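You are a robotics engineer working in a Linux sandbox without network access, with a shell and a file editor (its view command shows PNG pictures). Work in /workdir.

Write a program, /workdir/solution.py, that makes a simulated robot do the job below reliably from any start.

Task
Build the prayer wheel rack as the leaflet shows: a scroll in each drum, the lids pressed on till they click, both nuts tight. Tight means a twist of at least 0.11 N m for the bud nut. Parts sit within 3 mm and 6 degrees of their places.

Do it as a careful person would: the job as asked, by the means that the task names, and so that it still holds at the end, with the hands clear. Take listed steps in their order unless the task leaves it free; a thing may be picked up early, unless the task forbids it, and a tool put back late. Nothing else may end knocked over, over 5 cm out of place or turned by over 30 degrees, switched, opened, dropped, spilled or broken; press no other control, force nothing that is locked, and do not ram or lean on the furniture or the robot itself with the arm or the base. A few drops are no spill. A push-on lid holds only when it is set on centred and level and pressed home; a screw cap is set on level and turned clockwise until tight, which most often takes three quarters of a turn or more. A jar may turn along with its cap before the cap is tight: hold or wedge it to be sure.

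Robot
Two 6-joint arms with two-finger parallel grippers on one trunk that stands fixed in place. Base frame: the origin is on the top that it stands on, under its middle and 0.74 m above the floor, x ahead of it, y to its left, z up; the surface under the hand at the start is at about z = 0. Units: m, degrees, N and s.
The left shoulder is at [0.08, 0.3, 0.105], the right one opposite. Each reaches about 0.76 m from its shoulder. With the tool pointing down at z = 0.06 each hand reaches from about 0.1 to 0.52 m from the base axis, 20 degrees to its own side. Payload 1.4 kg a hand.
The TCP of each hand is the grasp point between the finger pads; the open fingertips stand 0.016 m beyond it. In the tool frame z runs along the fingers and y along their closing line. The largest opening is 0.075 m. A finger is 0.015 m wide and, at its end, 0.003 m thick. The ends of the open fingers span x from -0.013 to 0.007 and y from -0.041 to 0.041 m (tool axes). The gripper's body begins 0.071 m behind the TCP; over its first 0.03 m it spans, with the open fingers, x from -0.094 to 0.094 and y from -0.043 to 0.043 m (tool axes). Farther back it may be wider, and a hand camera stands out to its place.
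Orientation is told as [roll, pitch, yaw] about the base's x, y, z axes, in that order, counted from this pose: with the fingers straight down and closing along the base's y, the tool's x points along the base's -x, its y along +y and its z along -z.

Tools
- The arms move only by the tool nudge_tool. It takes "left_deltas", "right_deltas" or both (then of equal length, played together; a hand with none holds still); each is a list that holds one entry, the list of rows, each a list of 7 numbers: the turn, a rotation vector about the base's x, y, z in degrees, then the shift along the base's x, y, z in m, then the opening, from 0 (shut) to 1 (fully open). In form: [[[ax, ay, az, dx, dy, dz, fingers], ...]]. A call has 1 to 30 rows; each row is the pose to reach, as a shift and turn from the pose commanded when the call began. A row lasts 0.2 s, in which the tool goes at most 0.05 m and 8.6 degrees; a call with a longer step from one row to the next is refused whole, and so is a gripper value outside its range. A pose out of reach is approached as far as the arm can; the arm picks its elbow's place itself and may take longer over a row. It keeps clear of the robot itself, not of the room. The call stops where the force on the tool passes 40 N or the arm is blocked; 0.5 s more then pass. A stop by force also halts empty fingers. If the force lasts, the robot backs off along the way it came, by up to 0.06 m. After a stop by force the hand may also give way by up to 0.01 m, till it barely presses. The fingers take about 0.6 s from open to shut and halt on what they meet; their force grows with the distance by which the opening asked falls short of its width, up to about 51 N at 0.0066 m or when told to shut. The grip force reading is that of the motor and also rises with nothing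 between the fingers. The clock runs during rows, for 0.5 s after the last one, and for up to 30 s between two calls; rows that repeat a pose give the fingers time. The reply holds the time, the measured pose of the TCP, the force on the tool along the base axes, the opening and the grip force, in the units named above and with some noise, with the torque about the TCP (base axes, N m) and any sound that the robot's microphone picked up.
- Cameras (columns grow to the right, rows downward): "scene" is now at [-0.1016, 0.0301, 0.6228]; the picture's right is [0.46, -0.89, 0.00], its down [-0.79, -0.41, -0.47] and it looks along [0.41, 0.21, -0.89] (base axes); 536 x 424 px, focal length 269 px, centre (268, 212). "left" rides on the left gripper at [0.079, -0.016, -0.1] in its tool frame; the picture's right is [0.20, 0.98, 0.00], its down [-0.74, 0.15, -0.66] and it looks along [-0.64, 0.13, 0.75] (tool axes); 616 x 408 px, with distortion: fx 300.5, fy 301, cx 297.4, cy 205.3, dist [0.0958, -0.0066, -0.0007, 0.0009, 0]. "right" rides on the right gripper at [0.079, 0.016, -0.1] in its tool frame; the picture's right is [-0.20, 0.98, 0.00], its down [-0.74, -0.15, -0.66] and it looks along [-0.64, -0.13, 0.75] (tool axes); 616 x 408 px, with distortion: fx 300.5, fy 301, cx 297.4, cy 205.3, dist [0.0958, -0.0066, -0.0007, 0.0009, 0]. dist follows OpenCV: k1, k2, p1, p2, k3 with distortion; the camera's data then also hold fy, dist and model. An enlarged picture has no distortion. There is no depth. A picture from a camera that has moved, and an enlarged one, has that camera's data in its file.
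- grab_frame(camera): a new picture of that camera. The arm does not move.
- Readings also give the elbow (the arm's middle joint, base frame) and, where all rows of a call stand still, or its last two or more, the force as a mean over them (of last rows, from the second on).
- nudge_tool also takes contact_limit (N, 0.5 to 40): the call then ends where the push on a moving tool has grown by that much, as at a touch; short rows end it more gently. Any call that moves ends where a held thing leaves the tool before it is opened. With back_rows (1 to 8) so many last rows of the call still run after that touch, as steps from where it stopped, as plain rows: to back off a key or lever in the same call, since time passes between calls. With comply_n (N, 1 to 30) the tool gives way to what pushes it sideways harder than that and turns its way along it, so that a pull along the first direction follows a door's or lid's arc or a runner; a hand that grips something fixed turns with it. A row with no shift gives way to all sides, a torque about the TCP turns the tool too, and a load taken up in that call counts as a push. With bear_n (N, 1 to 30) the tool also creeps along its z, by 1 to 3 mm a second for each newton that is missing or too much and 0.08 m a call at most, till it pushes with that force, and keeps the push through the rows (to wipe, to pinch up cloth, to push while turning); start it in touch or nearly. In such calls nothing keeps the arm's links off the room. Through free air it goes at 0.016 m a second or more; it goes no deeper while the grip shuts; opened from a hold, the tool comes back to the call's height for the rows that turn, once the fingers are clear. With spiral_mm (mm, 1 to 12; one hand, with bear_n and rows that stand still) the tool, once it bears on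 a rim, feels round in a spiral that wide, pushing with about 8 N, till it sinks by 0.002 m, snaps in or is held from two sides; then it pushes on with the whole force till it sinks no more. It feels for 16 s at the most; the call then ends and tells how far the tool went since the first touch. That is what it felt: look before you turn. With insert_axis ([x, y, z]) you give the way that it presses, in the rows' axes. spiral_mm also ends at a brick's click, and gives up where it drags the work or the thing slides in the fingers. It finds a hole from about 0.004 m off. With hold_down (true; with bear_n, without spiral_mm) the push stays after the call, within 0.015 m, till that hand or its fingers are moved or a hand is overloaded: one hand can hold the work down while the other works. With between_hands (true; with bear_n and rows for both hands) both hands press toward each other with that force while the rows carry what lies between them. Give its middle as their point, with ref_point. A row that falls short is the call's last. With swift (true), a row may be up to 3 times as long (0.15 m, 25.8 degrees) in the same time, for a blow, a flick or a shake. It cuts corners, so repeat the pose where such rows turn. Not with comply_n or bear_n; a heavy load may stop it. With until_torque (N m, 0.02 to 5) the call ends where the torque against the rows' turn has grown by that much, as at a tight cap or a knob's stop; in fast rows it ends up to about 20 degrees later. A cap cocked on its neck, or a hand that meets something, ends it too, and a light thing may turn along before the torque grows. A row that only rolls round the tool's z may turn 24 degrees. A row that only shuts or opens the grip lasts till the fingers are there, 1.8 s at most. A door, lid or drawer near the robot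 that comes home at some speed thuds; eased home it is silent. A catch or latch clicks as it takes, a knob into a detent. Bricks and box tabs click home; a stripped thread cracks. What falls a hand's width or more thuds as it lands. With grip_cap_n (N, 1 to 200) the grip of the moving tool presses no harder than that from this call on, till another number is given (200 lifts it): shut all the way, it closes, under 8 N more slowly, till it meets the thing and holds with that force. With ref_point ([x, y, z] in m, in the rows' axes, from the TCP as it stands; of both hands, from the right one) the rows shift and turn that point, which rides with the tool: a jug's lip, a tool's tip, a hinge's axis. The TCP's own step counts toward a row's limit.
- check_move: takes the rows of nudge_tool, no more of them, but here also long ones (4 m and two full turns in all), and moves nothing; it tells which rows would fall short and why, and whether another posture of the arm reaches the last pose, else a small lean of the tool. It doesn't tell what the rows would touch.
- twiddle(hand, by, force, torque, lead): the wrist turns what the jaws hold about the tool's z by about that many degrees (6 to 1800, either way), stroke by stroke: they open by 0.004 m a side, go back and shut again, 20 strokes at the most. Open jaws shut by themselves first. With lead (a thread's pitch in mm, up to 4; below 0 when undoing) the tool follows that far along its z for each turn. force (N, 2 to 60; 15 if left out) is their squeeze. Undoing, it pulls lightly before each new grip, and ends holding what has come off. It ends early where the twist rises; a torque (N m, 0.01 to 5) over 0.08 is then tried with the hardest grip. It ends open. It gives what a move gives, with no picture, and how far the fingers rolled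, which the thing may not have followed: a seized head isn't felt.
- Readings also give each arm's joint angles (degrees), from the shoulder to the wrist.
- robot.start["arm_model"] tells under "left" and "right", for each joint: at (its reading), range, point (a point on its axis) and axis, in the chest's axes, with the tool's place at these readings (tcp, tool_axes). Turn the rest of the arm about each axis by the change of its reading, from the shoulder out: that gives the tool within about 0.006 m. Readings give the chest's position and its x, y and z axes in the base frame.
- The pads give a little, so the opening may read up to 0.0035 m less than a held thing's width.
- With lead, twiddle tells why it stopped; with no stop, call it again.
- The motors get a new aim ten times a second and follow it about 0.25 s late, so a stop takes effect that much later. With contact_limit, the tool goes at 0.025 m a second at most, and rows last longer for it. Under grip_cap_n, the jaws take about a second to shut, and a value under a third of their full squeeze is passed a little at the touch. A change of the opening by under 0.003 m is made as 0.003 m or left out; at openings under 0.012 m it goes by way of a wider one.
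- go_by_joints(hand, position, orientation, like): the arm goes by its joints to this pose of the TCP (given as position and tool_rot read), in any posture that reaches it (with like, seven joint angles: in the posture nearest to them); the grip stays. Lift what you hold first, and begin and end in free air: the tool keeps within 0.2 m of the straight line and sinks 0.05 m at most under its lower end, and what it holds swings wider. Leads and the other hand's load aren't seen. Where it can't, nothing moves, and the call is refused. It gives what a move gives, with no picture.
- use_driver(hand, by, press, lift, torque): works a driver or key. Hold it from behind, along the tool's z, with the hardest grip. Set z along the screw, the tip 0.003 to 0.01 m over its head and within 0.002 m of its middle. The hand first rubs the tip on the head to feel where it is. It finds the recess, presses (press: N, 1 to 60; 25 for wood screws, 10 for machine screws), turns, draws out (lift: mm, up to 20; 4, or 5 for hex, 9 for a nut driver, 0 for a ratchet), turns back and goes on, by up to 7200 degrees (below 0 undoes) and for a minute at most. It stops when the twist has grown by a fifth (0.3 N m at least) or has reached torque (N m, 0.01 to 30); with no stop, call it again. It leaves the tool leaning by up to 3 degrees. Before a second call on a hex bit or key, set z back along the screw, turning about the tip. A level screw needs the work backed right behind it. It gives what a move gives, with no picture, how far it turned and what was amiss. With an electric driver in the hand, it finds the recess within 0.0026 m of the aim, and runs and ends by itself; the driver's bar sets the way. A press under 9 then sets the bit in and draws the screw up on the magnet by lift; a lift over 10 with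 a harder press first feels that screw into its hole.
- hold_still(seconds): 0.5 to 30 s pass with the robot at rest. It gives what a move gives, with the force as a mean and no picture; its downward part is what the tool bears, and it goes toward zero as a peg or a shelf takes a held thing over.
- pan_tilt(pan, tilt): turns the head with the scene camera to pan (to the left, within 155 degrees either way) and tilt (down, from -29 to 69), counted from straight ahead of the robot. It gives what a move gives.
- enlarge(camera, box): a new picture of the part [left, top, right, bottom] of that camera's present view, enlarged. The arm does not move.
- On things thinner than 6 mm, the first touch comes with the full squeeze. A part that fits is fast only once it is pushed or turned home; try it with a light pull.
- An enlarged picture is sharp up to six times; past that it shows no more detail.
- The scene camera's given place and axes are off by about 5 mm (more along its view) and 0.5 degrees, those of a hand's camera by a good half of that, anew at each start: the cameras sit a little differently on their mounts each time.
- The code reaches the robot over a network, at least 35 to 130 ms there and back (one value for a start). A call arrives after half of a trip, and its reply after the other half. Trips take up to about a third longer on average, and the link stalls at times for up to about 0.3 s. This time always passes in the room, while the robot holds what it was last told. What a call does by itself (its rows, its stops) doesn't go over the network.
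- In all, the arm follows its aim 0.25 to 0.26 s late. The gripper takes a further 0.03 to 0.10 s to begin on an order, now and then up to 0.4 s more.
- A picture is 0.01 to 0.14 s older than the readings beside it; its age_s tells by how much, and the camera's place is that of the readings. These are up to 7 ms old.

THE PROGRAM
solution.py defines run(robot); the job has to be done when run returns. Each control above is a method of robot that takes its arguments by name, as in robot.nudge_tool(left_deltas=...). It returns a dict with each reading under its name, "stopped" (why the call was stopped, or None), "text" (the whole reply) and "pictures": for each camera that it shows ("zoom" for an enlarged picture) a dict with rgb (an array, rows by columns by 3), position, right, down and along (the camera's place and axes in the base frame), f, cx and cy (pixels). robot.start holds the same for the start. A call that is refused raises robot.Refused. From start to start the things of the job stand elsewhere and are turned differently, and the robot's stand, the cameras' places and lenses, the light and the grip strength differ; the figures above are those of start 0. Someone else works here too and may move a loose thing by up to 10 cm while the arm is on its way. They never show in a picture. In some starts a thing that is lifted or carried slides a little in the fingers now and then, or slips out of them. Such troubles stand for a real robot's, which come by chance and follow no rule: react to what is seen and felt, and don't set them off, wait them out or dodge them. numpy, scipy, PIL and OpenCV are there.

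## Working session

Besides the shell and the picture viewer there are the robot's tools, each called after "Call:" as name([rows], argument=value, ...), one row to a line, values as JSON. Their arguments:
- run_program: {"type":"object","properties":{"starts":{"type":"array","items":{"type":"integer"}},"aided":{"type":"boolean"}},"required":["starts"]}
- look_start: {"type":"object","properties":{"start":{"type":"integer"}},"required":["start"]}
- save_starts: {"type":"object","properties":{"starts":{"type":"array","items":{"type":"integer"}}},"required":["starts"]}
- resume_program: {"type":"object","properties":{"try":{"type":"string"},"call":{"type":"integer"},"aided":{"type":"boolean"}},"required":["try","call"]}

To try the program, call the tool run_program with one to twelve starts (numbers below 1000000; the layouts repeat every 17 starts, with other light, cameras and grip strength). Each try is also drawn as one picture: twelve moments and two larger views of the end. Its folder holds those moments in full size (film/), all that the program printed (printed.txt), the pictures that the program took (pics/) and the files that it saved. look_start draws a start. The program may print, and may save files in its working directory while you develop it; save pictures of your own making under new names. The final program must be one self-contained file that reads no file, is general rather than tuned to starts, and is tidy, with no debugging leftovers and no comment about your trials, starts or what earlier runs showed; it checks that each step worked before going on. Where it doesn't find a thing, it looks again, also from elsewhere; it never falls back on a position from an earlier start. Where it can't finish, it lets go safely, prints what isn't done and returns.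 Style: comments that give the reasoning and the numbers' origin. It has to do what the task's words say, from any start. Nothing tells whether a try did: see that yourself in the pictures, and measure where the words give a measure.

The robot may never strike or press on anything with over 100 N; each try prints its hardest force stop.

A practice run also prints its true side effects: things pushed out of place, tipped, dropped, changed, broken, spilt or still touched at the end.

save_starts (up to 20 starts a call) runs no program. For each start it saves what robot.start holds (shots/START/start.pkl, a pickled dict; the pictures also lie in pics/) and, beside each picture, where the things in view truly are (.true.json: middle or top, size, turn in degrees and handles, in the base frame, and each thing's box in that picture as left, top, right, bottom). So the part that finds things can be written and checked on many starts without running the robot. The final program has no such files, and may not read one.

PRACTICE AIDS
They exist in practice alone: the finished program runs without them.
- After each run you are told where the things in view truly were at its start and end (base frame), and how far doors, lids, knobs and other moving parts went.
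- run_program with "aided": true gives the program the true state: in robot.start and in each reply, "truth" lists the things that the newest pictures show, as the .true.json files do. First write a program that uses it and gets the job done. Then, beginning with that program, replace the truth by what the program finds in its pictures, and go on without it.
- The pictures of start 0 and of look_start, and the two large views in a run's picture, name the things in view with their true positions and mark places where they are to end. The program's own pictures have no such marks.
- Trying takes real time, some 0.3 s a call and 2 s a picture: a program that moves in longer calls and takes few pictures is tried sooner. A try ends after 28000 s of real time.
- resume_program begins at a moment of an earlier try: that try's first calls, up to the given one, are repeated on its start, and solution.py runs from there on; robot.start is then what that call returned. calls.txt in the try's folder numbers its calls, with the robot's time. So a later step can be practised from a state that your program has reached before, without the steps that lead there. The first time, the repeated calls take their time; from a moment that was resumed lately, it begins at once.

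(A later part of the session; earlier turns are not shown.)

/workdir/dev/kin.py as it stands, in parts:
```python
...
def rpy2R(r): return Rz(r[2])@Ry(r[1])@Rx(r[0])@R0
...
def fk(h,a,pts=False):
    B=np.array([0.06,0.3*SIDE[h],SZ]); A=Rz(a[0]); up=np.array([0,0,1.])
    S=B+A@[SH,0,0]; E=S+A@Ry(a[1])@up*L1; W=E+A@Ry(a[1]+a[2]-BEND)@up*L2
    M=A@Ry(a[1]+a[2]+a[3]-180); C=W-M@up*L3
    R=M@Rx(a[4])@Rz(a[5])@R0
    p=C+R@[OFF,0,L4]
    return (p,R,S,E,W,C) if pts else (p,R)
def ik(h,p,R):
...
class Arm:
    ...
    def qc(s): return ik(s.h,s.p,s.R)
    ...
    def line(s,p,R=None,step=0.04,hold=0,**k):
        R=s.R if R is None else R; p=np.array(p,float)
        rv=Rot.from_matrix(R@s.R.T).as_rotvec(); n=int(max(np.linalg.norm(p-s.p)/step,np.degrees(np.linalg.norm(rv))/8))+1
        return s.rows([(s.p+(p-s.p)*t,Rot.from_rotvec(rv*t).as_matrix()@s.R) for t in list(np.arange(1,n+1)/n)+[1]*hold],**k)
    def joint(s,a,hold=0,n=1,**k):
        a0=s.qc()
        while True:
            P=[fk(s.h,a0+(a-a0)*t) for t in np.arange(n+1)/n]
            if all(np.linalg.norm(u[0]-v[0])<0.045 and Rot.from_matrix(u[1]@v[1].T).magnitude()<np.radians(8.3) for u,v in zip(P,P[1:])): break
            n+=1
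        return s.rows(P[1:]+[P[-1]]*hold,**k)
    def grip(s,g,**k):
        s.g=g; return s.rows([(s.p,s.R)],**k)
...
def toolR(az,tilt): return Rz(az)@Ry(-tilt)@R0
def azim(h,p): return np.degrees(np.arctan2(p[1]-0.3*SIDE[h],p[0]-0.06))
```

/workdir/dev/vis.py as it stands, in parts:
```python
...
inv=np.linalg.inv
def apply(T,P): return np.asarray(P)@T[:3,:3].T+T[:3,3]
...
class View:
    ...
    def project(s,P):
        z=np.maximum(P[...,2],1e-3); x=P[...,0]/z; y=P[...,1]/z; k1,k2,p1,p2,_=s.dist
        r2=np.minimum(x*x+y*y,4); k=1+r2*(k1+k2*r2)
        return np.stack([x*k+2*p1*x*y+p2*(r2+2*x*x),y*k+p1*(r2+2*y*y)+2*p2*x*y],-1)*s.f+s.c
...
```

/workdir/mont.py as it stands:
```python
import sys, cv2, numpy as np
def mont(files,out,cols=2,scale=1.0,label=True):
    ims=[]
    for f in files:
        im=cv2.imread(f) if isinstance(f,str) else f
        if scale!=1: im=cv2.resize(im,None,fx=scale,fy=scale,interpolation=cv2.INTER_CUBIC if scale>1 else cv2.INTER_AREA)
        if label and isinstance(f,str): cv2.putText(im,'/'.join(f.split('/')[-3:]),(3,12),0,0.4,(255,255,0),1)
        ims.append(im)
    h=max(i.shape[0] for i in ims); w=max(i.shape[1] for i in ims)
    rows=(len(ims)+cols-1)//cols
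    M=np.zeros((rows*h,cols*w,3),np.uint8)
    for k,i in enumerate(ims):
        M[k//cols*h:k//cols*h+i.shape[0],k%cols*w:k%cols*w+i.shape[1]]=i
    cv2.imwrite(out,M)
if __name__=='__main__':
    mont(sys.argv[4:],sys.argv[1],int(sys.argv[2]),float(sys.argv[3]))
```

```bash
cd /workdir
cat > solution.py <<'EOF'
import sys; sys.path.insert(0,'/workdir/dev')
from kin import *; from vis import *
import pickle, time
def run(robot):
    A=Arm(robot,'left'); B=Arm(robot,'right'); LOG=[]
    out=open('log.txt','w')
    def P(*a): print(*a,file=out,flush=True)
    def snap(cam,tag,p=None,half=40,gold=True):
        r=robot.grab_frame(camera=cam); LOG.append((tag,A.r,r)); v=View(r['pictures'][cam])
        if p is not None:
            uv=v.project(apply(inv(v.T),p))
            if gold:
                n,lab,st,cen=cv2.connectedComponentsWithStats((v.maps['copper']>0.6).astype(np.uint8))
                k=[i for i in range(1,n) if st[i,4]>80]
                if k: uv=cen[min(k,key=lambda i:np.linalg.norm(cen[i]-uv))]
            hw=half*v.w/v.h; u=np.clip(uv[0],hw,v.w-hw); w=np.clip(uv[1],half,v.h-half)
            LOG.append((tag+'_z',A.r,robot.enlarge(camera=cam,box=[int(u-hw),int(w-half),int(u+hw),int(w+half)])))
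        pickle.dump(LOG,open('log.pkl','wb'))
        return r
    A.line([0.3,0.3,0.19],toolR(0,20)); B.line([0.3,-0.3,0.2],toolR(0,20))
    B.joint(ik('right',[0.20,-0.08,0.33],toolR(57,48)))
    # gripper from the other hand's camera
    for g,a5 in ((1,0),(1,-85),(0.3,-85),(1,85)):
        A.g=g; a=ik('left',[0.3,0.14,0.23],toolR(-34,25)); a[5]=a5; A.joint(a,hold=3)
        snap('right','grip%s_%s'%(g,a5),A.p-A.R[:,2]*0.06+[0,0,-0.04],95,False); snap('left','own%s'%g)
    for name,xy,zt,g,tilt in (('drum lid',(0.375,0.128),0.012,0.5,15),('bud nut',(0.408,0.439),0.003,0.7,15),('wheel drum',(0.11,0.483),0.02,1,0),('paper scroll',(0.401,0.543),0.015,1,15),('bearing bush',(0.118,0.113),0.0,0.6,0)):
        az=azim('left',xy); R=toolR(az,tilt)
        A.g=g
        A.joint(ik('left',[*xy,0.17],toolR(az,tilt+10)))
        A.line([*xy,0.075],R,hold=1); snap('left',name+'_above',[*xy,0.015],55)
        if name=='bearing bush':
            A.line([*xy,0.035],R); r=A.line([*xy,-0.02],R,step=0.004,contact_limit=4); P(r['text'][:330])
            r=A.line(A.p,R,hold=2); P(r['left_position'],r['left_mean force'])
        else: A.line([*xy,zt+0.010],R,step=0.02,hold=1)
        snap('left',name+'_at',[*xy,0.015],75 if name in('wheel drum','drum lid') else 55)
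        p0=A.p.copy()
        r=A.grip(0,grip_cap_n=15); P(name,r['left_position'],r['left_gripper_width'],r['left_gripper_force'],r['stopped'])
        A.line([*xy,0.17],toolR(az,tilt+10)); q=A.qc()
        A.joint(ik('left',[0.3,0.12,0.25],toolR(-34,tilt+15)),hold=1) if 0 else A.joint(ik('left',[0.3,0.12,0.25],toolR(-34,33)),hold=1)
        r=snap('left',name+'_held'); P(A.r['left_position'],A.r['left_tool_rot'],A.r['left_gripper_width'],[t for t in r['truth'] if t['centre'][2]>0.15])
        snap('right',name+'_side',A.p+A.R[:,2]*0.01+[0,0,-0.045],34)
        a=A.qc(); a[3]-=10; a[4]=-60; a[5]=0
        A.joint(a,hold=1); snap('right',name+'_under',A.p+A.R[:,2]*0.01+[0,0,-0.03],45)
        A.joint(q); A.line(p0+[0,0,0.002],R,step=0.02); A.grip(g); A.line([*xy,0.17],toolR(az,tilt+10))
    for p,t in (([0.201,0.335,0.03],15),([0.201,0.335,0.03],0),([0.201,0.335,0.03],-15),([0.16,0.3,0.03],-15)):
        A.joint(ik('left',[0.3,0.3,0.18],toolR(0,20)))
        R=toolR(azim('left',p),t); P(p,t,robot.check_move(left_deltas=[[[*map(float,Rot.from_matrix(R@A.R.T).as_rotvec(degrees=True)),*map(float,p-A.p),1]]])['text'])
EOF
```

```text
(no output)
```

Call:
run_program(starts=[1], aided=true)

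```text
start 1: the program ran to its end; ended at 150 s after 129 calls; force stops 0; side effects: none; picture: runs/008_start1/film.png
truly, at the start (base frame, m): wheel stand middle [0.276, 0.07, 0.066], turned -90.0 degrees; wheel drum middle [0.201, 0.335, 0.024], turned -49.0 degrees; paper scroll middle [0.401, 0.543, 0.019], turned 147.0 degrees; bearing bush middle [0.118, 0.113, 0.005], turned 10.0 degrees; wheel drum middle [0.11, 0.483, 0.024], turned 135.0 degrees; paper scroll middle [0.273, -0.276, 0.019], turned 119.0 degrees; bearing bush middle [0.126, -0.015, 0.005], turned -129.0 degrees; wheel drum middle [0.198, -0.161, 0.024], turned 4.0 degrees; paper scroll middle [0.202, -0.349, 0.019], turned 65.0 degrees; top rail middle [0.195, 0.059, 0.008], turned -89.0 degrees; drum lid middle [0.375, 0.128, 0.013], turned -180.0 degrees; drum lid middle [0.334, -0.166, 0.013], turned -34.0 degrees; drum lid middle [0.517, -0.254, 0.013], turned -170.0 degrees; bud nut middle [0.408, 0.439, 0.014], turned -23.0 degrees; bud nut middle [0.403, -0.193, 0.014], turned -98.0 degrees; lid middle [0.545, -0.53, 0.104], turned -90.0 degrees
truly, at the end (base frame, m): wheel stand middle [0.276, 0.07, 0.066], turned -90.0 degrees; wheel drum middle [0.201, 0.335, 0.024], turned -49.0 degrees; paper scroll middle [0.4, 0.54, 0.019], turned 149.0 degrees; bearing bush middle [0.119, 0.112, 0.005], turned 9.0 degrees; paper scroll middle [0.273, -0.276, 0.019], turned 119.0 degrees; bearing bush middle [0.126, -0.015, 0.005], turned -129.0 degrees; wheel drum middle [0.198, -0.161, 0.024], turned 4.0 degrees; paper scroll middle [0.202, -0.349, 0.019], turned 65.0 degrees; top rail middle [0.195, 0.059, 0.008], turned -89.0 degrees; drum lid middle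 [0.404, 0.087, 0.013], turned -173.0 degrees; drum lid middle [0.334, -0.166, 0.013], turned -34.0 degrees; drum lid middle [0.517, -0.254, 0.013], turned -170.0 degrees; bud nut middle [0.406, 0.435, 0.014], turned -24.0 degrees; bud nut middle [0.403, -0.193, 0.014], turned -98.0 degrees; leaflet middle [0.559, 0.048, 0.133], turned -92.0 degrees; lid middle [0.585, 0.61, 0.065], turned -90.0 degrees
STOP stopped in row 8 (left hand): the force on the tool changed by as much as was asked; the commanded pose now lies on the row's line, as far along as the tool got
```

```bash
cd /workdir; R=$(ls -d runs/* | tail -1); cat $R/log.txt | cut -c1-330; python3 - <<EOF
import pickle, cv2
from mont import mont
L=pickle.load(open('$R/log.pkl','rb'))
def im(t):
    p=list(t[2]['pictures'].values())[0]; i=cv2.cvtColor(p['rgb'],cv2.COLOR_RGB2BGR); cv2.putText(i,t[0],(3,14),0,0.5,(255,255,0),1); return i
mont([im(t) for t in L if t[0].endswith(('side_z','under_z','at_z'))],'/tmp/m.png',3,0.8)
mont([im(t) for t in L if t[0].startswith('grip') and t[0].endswith('_z')],'/tmp/m2.png',2,1)
EOF
```

```text
drum lid [0.3746, 0.1231, 0.0294] 0.0 33.8 None
[0.3031, 0.1181, 0.2444] [-0.2, -32.8, -34.7] 0.0 []
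bud nut [0.409, 0.4419, 0.0232] 0.0257 12.3 None
[0.3037, 0.1167, 0.2521] [-0.3, -33.6, -34.8] 0.0257 [{'name': 'bud nut', 'centre': [0.301, 0.117, 0.24], 'size': [0.026, 0.026, 0.027], 'yaw': -82.0, 'tilt': 17, 'foot_top_z': [0.222, 0.258]}]
wheel drum [0.1089, 0.4847, 0.0343] 0.0516 17.2 None
[0.2909, 0.1255, 0.2413] [0.1, -30.5, -35.1] 0.0516 [{'name': 'wheel drum', 'centre': [0.29, 0.125, 0.233], 'size': [0.052, 0.051, 0.048], 'yaw': 28.0, 'tilt': 31, 'foot_top_z': [0.194, 0.271]}]
paper scroll [0.4023, 0.5432, 0.0362] 0.0359 15.1 None
[0.3055, 0.1144, 0.2526] [-0.4, -34.0, -34.6] 0.0359 [{'name': 'paper scroll', 'centre': [0.306, 0.113, 0.235], 'size': [0.039, 0.039, 0.037], 'yaw': 77.0, 'tilt': 18, 'foot_top_z': [0.21, 0.26]}]
clock: 126.8
left_position: [0.116, 0.111, 0.0192]
left_tool_rot: [-0.7, -0.3, -72.7]
left_ft_force: [-0.4, -1.3, 3.4]
left_torque: [0.05, -0.13, -0.05]
left_gripper_width: 0.0448
left_gripper_force: 0.0
left_joint angles: [72.8, -1.6, 0.0, 131.0, 50.3, 89.3, 0.2]
left_elbow: [0.0641, 0.288, 0.369]
right_position: [0.1995, -0.08
[0.1157, 0.111, 0.0192] [-0.37, -0.04, 2.96]
bearing bush [0.1169, 0.1115, 0.0192] 0.0192 16.0 None
[0.2947, 0.1271, 0.2433] [0.7, -30.8, -35.4] 0.0192 [{'name': 'bearing bush', 'centre': [0.297, 0.122, 0.233], 'size': [0.02, 0.02, 0.009], 'yaw': 48.0, 'tilt': 31, 'foot_top_z': [0.223, 0.242]}]
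[0.201, 0.335, 0.03] 15 left hand would fall short: row 1 (row 1: the arm would meet the robot's body; short by 0.054 m and 5.0 degrees; no clear posture reaches the last pose from here; it does with the tool turned by [-25.0, 16.0, -5.0] degrees about the base axes)
[0.201, 0.335, 0.03] 0 left hand would fall short: row 1 (row 1: the arm would meet the robot's body; short by 0.021 m and 3.0 degrees; no clear posture reaches the last pose from here; it does with the tool turned by [-13.0, 8.0, 0.0] degrees about the base axes)
[0.201, 0.335, 0.03] -15 every row is in reach
[0.16, 0.3, 0.03] -15 left hand would fall short: row 1 (row 1: the arm would meet the robot's body; short by 0.037 m and 6.0 degrees; no clear posture reaches the last pose from here; it does with the tool turned by [0.0, 15.0, 0.0] degrees about the base axes)
```

View /tmp/m.png

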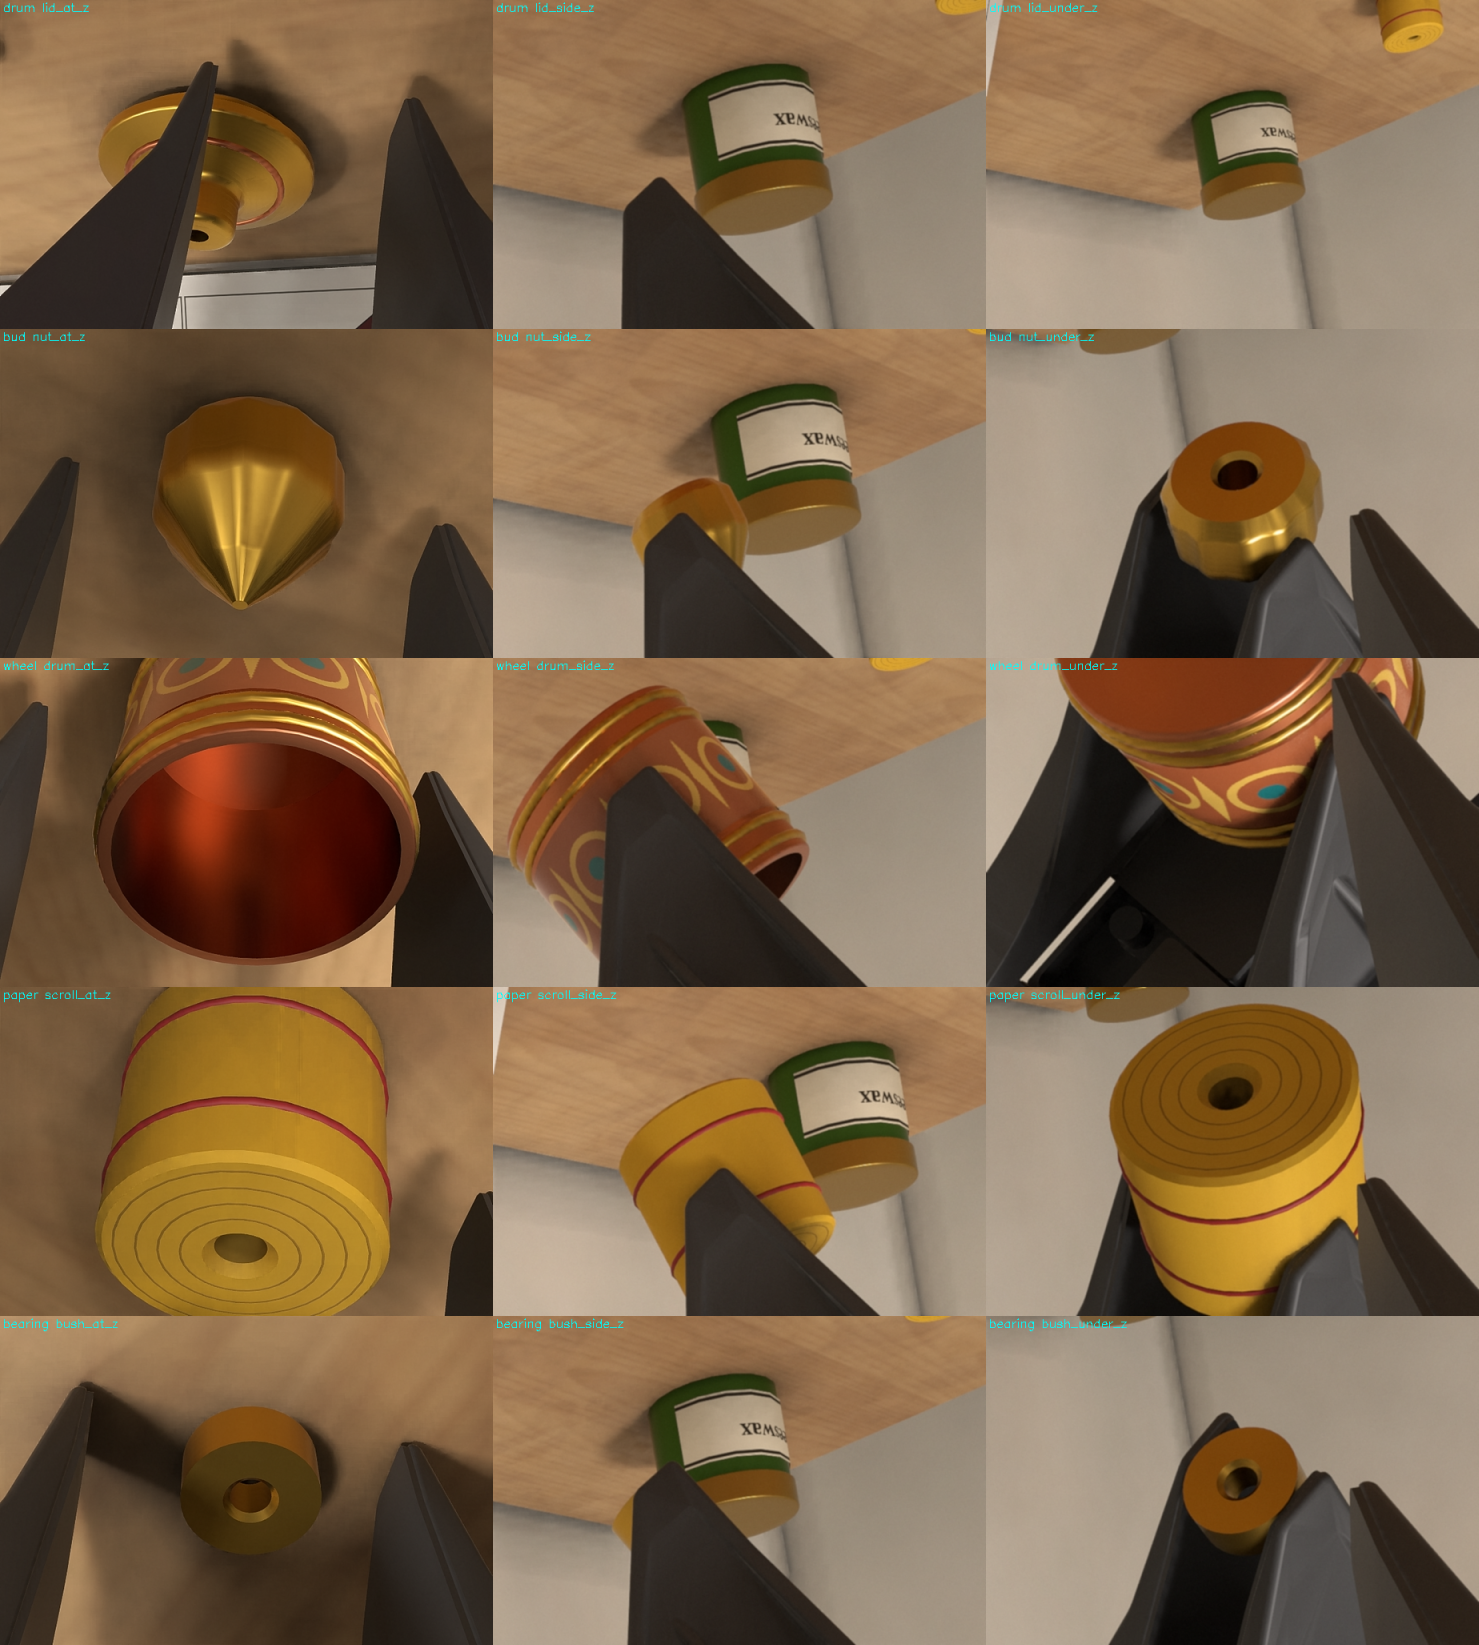

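View /tmp/m2.png

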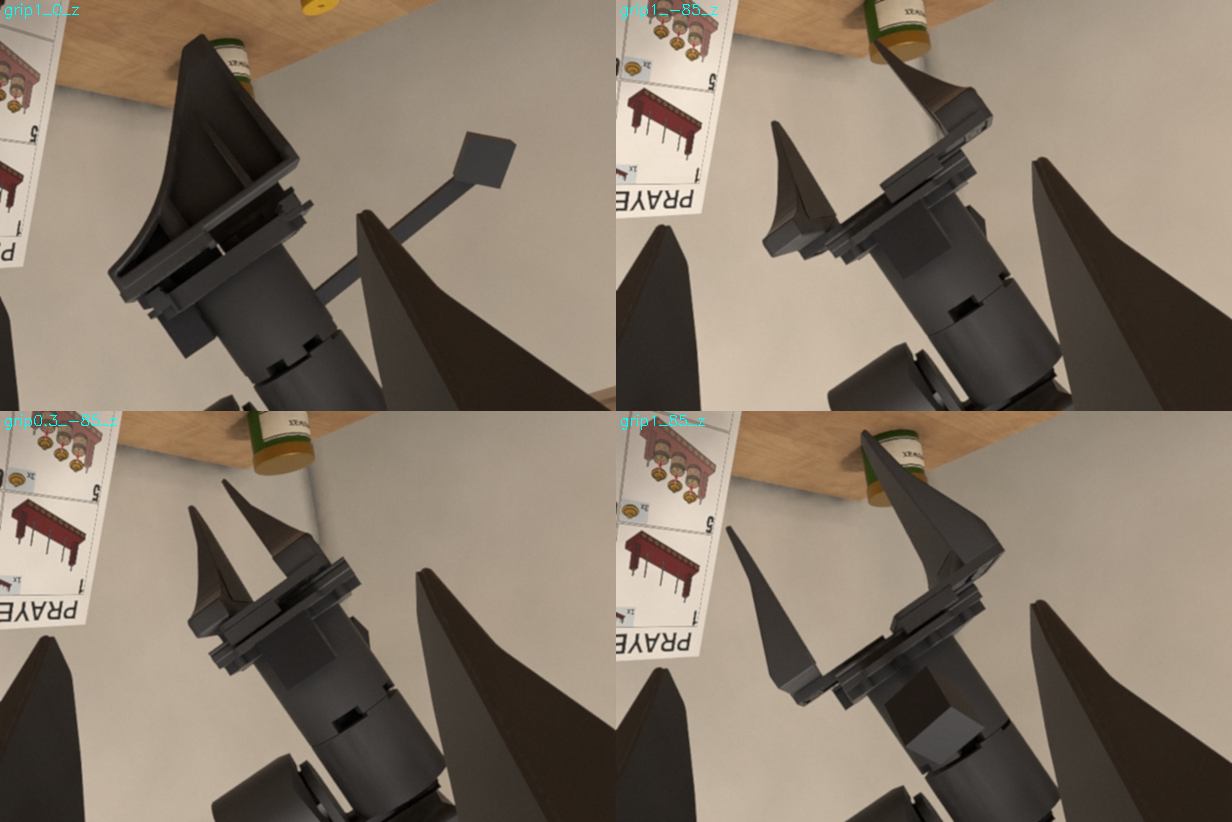

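```bash
cd /workdir
python3 - <<'EOF'
import sys; sys.path[:0]=['/workdir/dev','/workdir']
from kin import *; import pickle
np.set_printoptions(linewidth=250,precision=2,suppress=True)
L=pickle.load(open('runs/008_start1/log.pkl','rb'))
for t in L:
    if not t[0].endswith('_z'):
        x=[q['centre'] for q in t[2]['truth'] if q['name']=='drum lid' and q['centre'][1]>0]
        if x: print(t[0],t[1]['clock'],t[1]['left_position'],x)
    if t[0]=='drum lid_held': break
def jac(h,a):
    p,R=fk(h,a); J=[]
    for i in range(6):
        p1,R1=fk(h,a+np.eye(6)[i]*0.01); J.append(np.r_[p1-p,Rot.from_matrix(R1@R.T).as_rotvec()]/np.radians(0.01))
    return np.array(J).T
for s in (1,11):
    st,LOG,FR=pickle.load(open(f'runs/007_start{s}/log.pkl','rb'))
    D=[(f[1],f[3]) for f in FR]+[(l[1],l[2]) for l in LOG if l[0]=='left']
    E=[];T=[]
    for qc,r in D:
        q=ik('left',np.array(r['left_position']),rpy2R(r['left_tool_rot'])); E.append(np.radians(qc-q)); T.append(jac('left',q).T@np.r_[r['left_ft_force'],r['left_torque']])
    E=np.array(E);T=np.array(T)
    print('K',np.array([np.polyfit(E[:,j],T[:,j],1) for j in range(6)]).T, 'res',np.array([np.std(T[:,j]-np.polyval(np.polyfit(E[:,j],T[:,j],1),E[:,j])) for j in range(6)]))
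EOF
```

```text
grip1_0 7.4 [0.2975, 0.1396, 0.2275] [[0.375, 0.128, 0.013]]
own1 7.4 [0.2975, 0.1396, 0.2275] [[0.375, 0.128, 0.013]]
grip1_-85 11.3 [0.3537, 0.1562, 0.2447] [[0.375, 0.128, 0.013]]
own1 11.3 [0.3537, 0.1562, 0.2447] [[0.375, 0.128, 0.013]]
grip0.3_-85 13.6 [0.3538, 0.1561, 0.2448] [[0.375, 0.128, 0.013]]
own0.3 13.6 [0.3538, 0.1561, 0.2448] [[0.375, 0.128, 0.013]]
grip1_85 19.4 [0.3051, 0.0836, 0.2455] [[0.375, 0.128, 0.013]]
own1 19.4 [0.3051, 0.0836, 0.2455] [[0.375, 0.128, 0.013]]
drum lid_above 24.1 [0.3719, 0.1243, 0.0817] [[0.375, 0.128, 0.013]]
drum lid_at 25.8 [0.3736, 0.1229, 0.0306] [[0.404, 0.087, 0.013]]
drum lid_held 31.8 [0.3031, 0.1181, 0.2444] [[0.404, 0.087, 0.013]]
K [[-23.06  -4.64 -49.01   5.32  -0.59  -3.54]
 [ -0.02   0.04   0.1    0.03  -0.05   0.01]] res [0.17 0.39 0.3  0.39 0.15 0.07]
K [[-19.58   5.95 -54.74  13.78  -1.04  -3.68]
 [ -0.03   0.02   0.05  -0.02  -0.09   0.03]] res [0.19 0.39 0.3  0.41 0.14 0.07]
```

```bash
cd /workdir; ls; ls dev runs; cat dev/kin.py
```

```text
dev
mont.py
pics
runs
shots
solution.py
start0
dev:
__pycache__
calib.pkl
dims.py
kin.py
t1.py
t2.py
t3.py
t4.py
t5.py
vis.py

runs:
002_start1
003_start1
004_start1
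005_start1
006_start1
007_start1
007_start11
008_start1
import numpy as np
from scipy.spatial.transform import Rotation as Rot
R0=np.diag([-1.,1,-1])
def Rx(a): a=np.radians(a); c,s=np.cos(a),np.sin(a); return np.array([[1,0,0],[0,c,-s],[0,s,c]])
def Ry(a): a=np.radians(a); c,s=np.cos(a),np.sin(a); return np.array([[c,0,s],[0,1,0],[-s,0,c]])
def Rz(a): a=np.radians(a); c,s=np.cos(a),np.sin(a); return np.array([[c,-s,0],[s,c,0],[0,0,1]])
def rpy2R(r): return Rz(r[2])@Ry(r[1])@Rx(r[0])@R0
def R2rpy(R): return Rot.from_matrix(R@R0).as_euler('xyz',degrees=True)
L1,L2,BEND,L3,L4,OFF,SH,SZ=0.264,0.25224,13.76,0.074,0.1662,0.044,0.02,0.105
SIDE={'left':1,'right':-1}
def canon(h,j):
    s=SIDE[h]; return np.array([-s*j[0],j[1],j[3],j[4],s*(j[5]-90),s*j[6]])
def uncanon(h,a):
    s=SIDE[h]; return [float(x) for x in (-s*a[0],a[1],0,a[2],a[3],s*a[4]+90,s*a[5])]
def fk(h,a,pts=False):
    B=np.array([0.06,0.3*SIDE[h],SZ]); A=Rz(a[0]); up=np.array([0,0,1.])
    S=B+A@[SH,0,0]; E=S+A@Ry(a[1])@up*L1; W=E+A@Ry(a[1]+a[2]-BEND)@up*L2
    M=A@Ry(a[1]+a[2]+a[3]-180); C=W-M@up*L3
    R=M@Rx(a[4])@Rz(a[5])@R0
    p=C+R@[OFF,0,L4]
    return (p,R,S,E,W,C) if pts else (p,R)
def ik(h,p,R):
    B=np.array([0.06,0.3*SIDE[h],SZ]); C=np.asarray(p)-R@[OFF,0,L4]-B
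    a0=np.degrees(np.arctan2(C[1],C[0])); A=Rz(a0); M=A.T@R@R0
    a4=np.degrees(np.arcsin(-M[1,2])); ph=np.degrees(np.arctan2(M[0,2],M[2,2])); a5=np.degrees(np.arctan2(M[1,0],M[1,1]))
    w=A.T@C+Ry(ph)[:,2]*L3-[SH,0,0]; d=np.hypot(w[0],w[2])
    c=(d*d-L1*L1-L2*L2)/(2*L1*L2)
    if abs(c)>1: return None
    e=np.arccos(c); a1=np.degrees(np.arctan2(w[0],w[2])-np.arctan2(L2*np.sin(e),L1+L2*np.cos(e))); a2=np.degrees(e)+BEND
    return np.array([a0,a1,a2,ph+180-a1-a2,a4,a5])
def ok(a,m=2): return a is not None and abs(a[0])<148-m and -88+m<a[1]<118-m and a[2]<175-m and abs(a[3])<88-m and abs(a[4])<88-m and abs(a[5])<118-m
class Arm:
    def __init__(s,robot,h):
        s.robot,s.h=robot,h; s.r=robot.start; s.p,s.R=s.pose(); s.g=1.0
    def pose(s): return np.array(s.r[s.h+'_position']),rpy2R(s.r[s.h+'_tool_rot'])
    def q(s): return ik(s.h,*s.pose())
    def qc(s): return ik(s.h,s.p,s.R)
    def rows(s,poses,**k):
        for i in range(0,len(poses),30):
            ch=poses[i:i+30]
            rows=[[float(x) for x in (*Rot.from_matrix(R@s.R.T).as_rotvec(degrees=True),*(p-s.p),s.g)] for p,R in ch]
            s.r=s.robot.nudge_tool(**{s.h+'_deltas':[rows]},**k)
            s.p,s.R=ch[-1]
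            if s.r['stopped']:
                print('STOP',s.r['stopped']); s.p,s.R=s.pose(); break
        return s.r
    def line(s,p,R=None,step=0.04,hold=0,**k):
        R=s.R if R is None else R; p=np.array(p,float)
        rv=Rot.from_matrix(R@s.R.T).as_rotvec(); n=int(max(np.linalg.norm(p-s.p)/step,np.degrees(np.linalg.norm(rv))/8))+1
        return s.rows([(s.p+(p-s.p)*t,Rot.from_rotvec(rv*t).as_matrix()@s.R) for t in list(np.arange(1,n+1)/n)+[1]*hold],**k)
    def joint(s,a,hold=0,n=1,**k):
        a0=s.qc()
        while True:
            P=[fk(s.h,a0+(a-a0)*t) for t in np.arange(n+1)/n]
            if all(np.linalg.norm(u[0]-v[0])<0.045 and Rot.from_matrix(u[1]@v[1].T).magnitude()<np.radians(8.3) for u,v in zip(P,P[1:])): break
            n+=1
        return s.rows(P[1:]+[P[-1]]*hold,**k)
    def grip(s,g,**k):
        s.g=g; return s.rows([(s.p,s.R)],**k)
    def absolute(s,p,R):
        s.r=s.robot.go_by_joints(hand=s.h,position=[float(x) for x in p],orientation=[float(x) for x in R2rpy(R)]); s.p,s.R=np.array(p,float),R; return s.r
def toolR(az,tilt): return Rz(az)@Ry(-tilt)@R0
def azim(h,p): return np.degrees(np.arctan2(p[1]-0.3*SIDE[h],p[0]-0.06))
```

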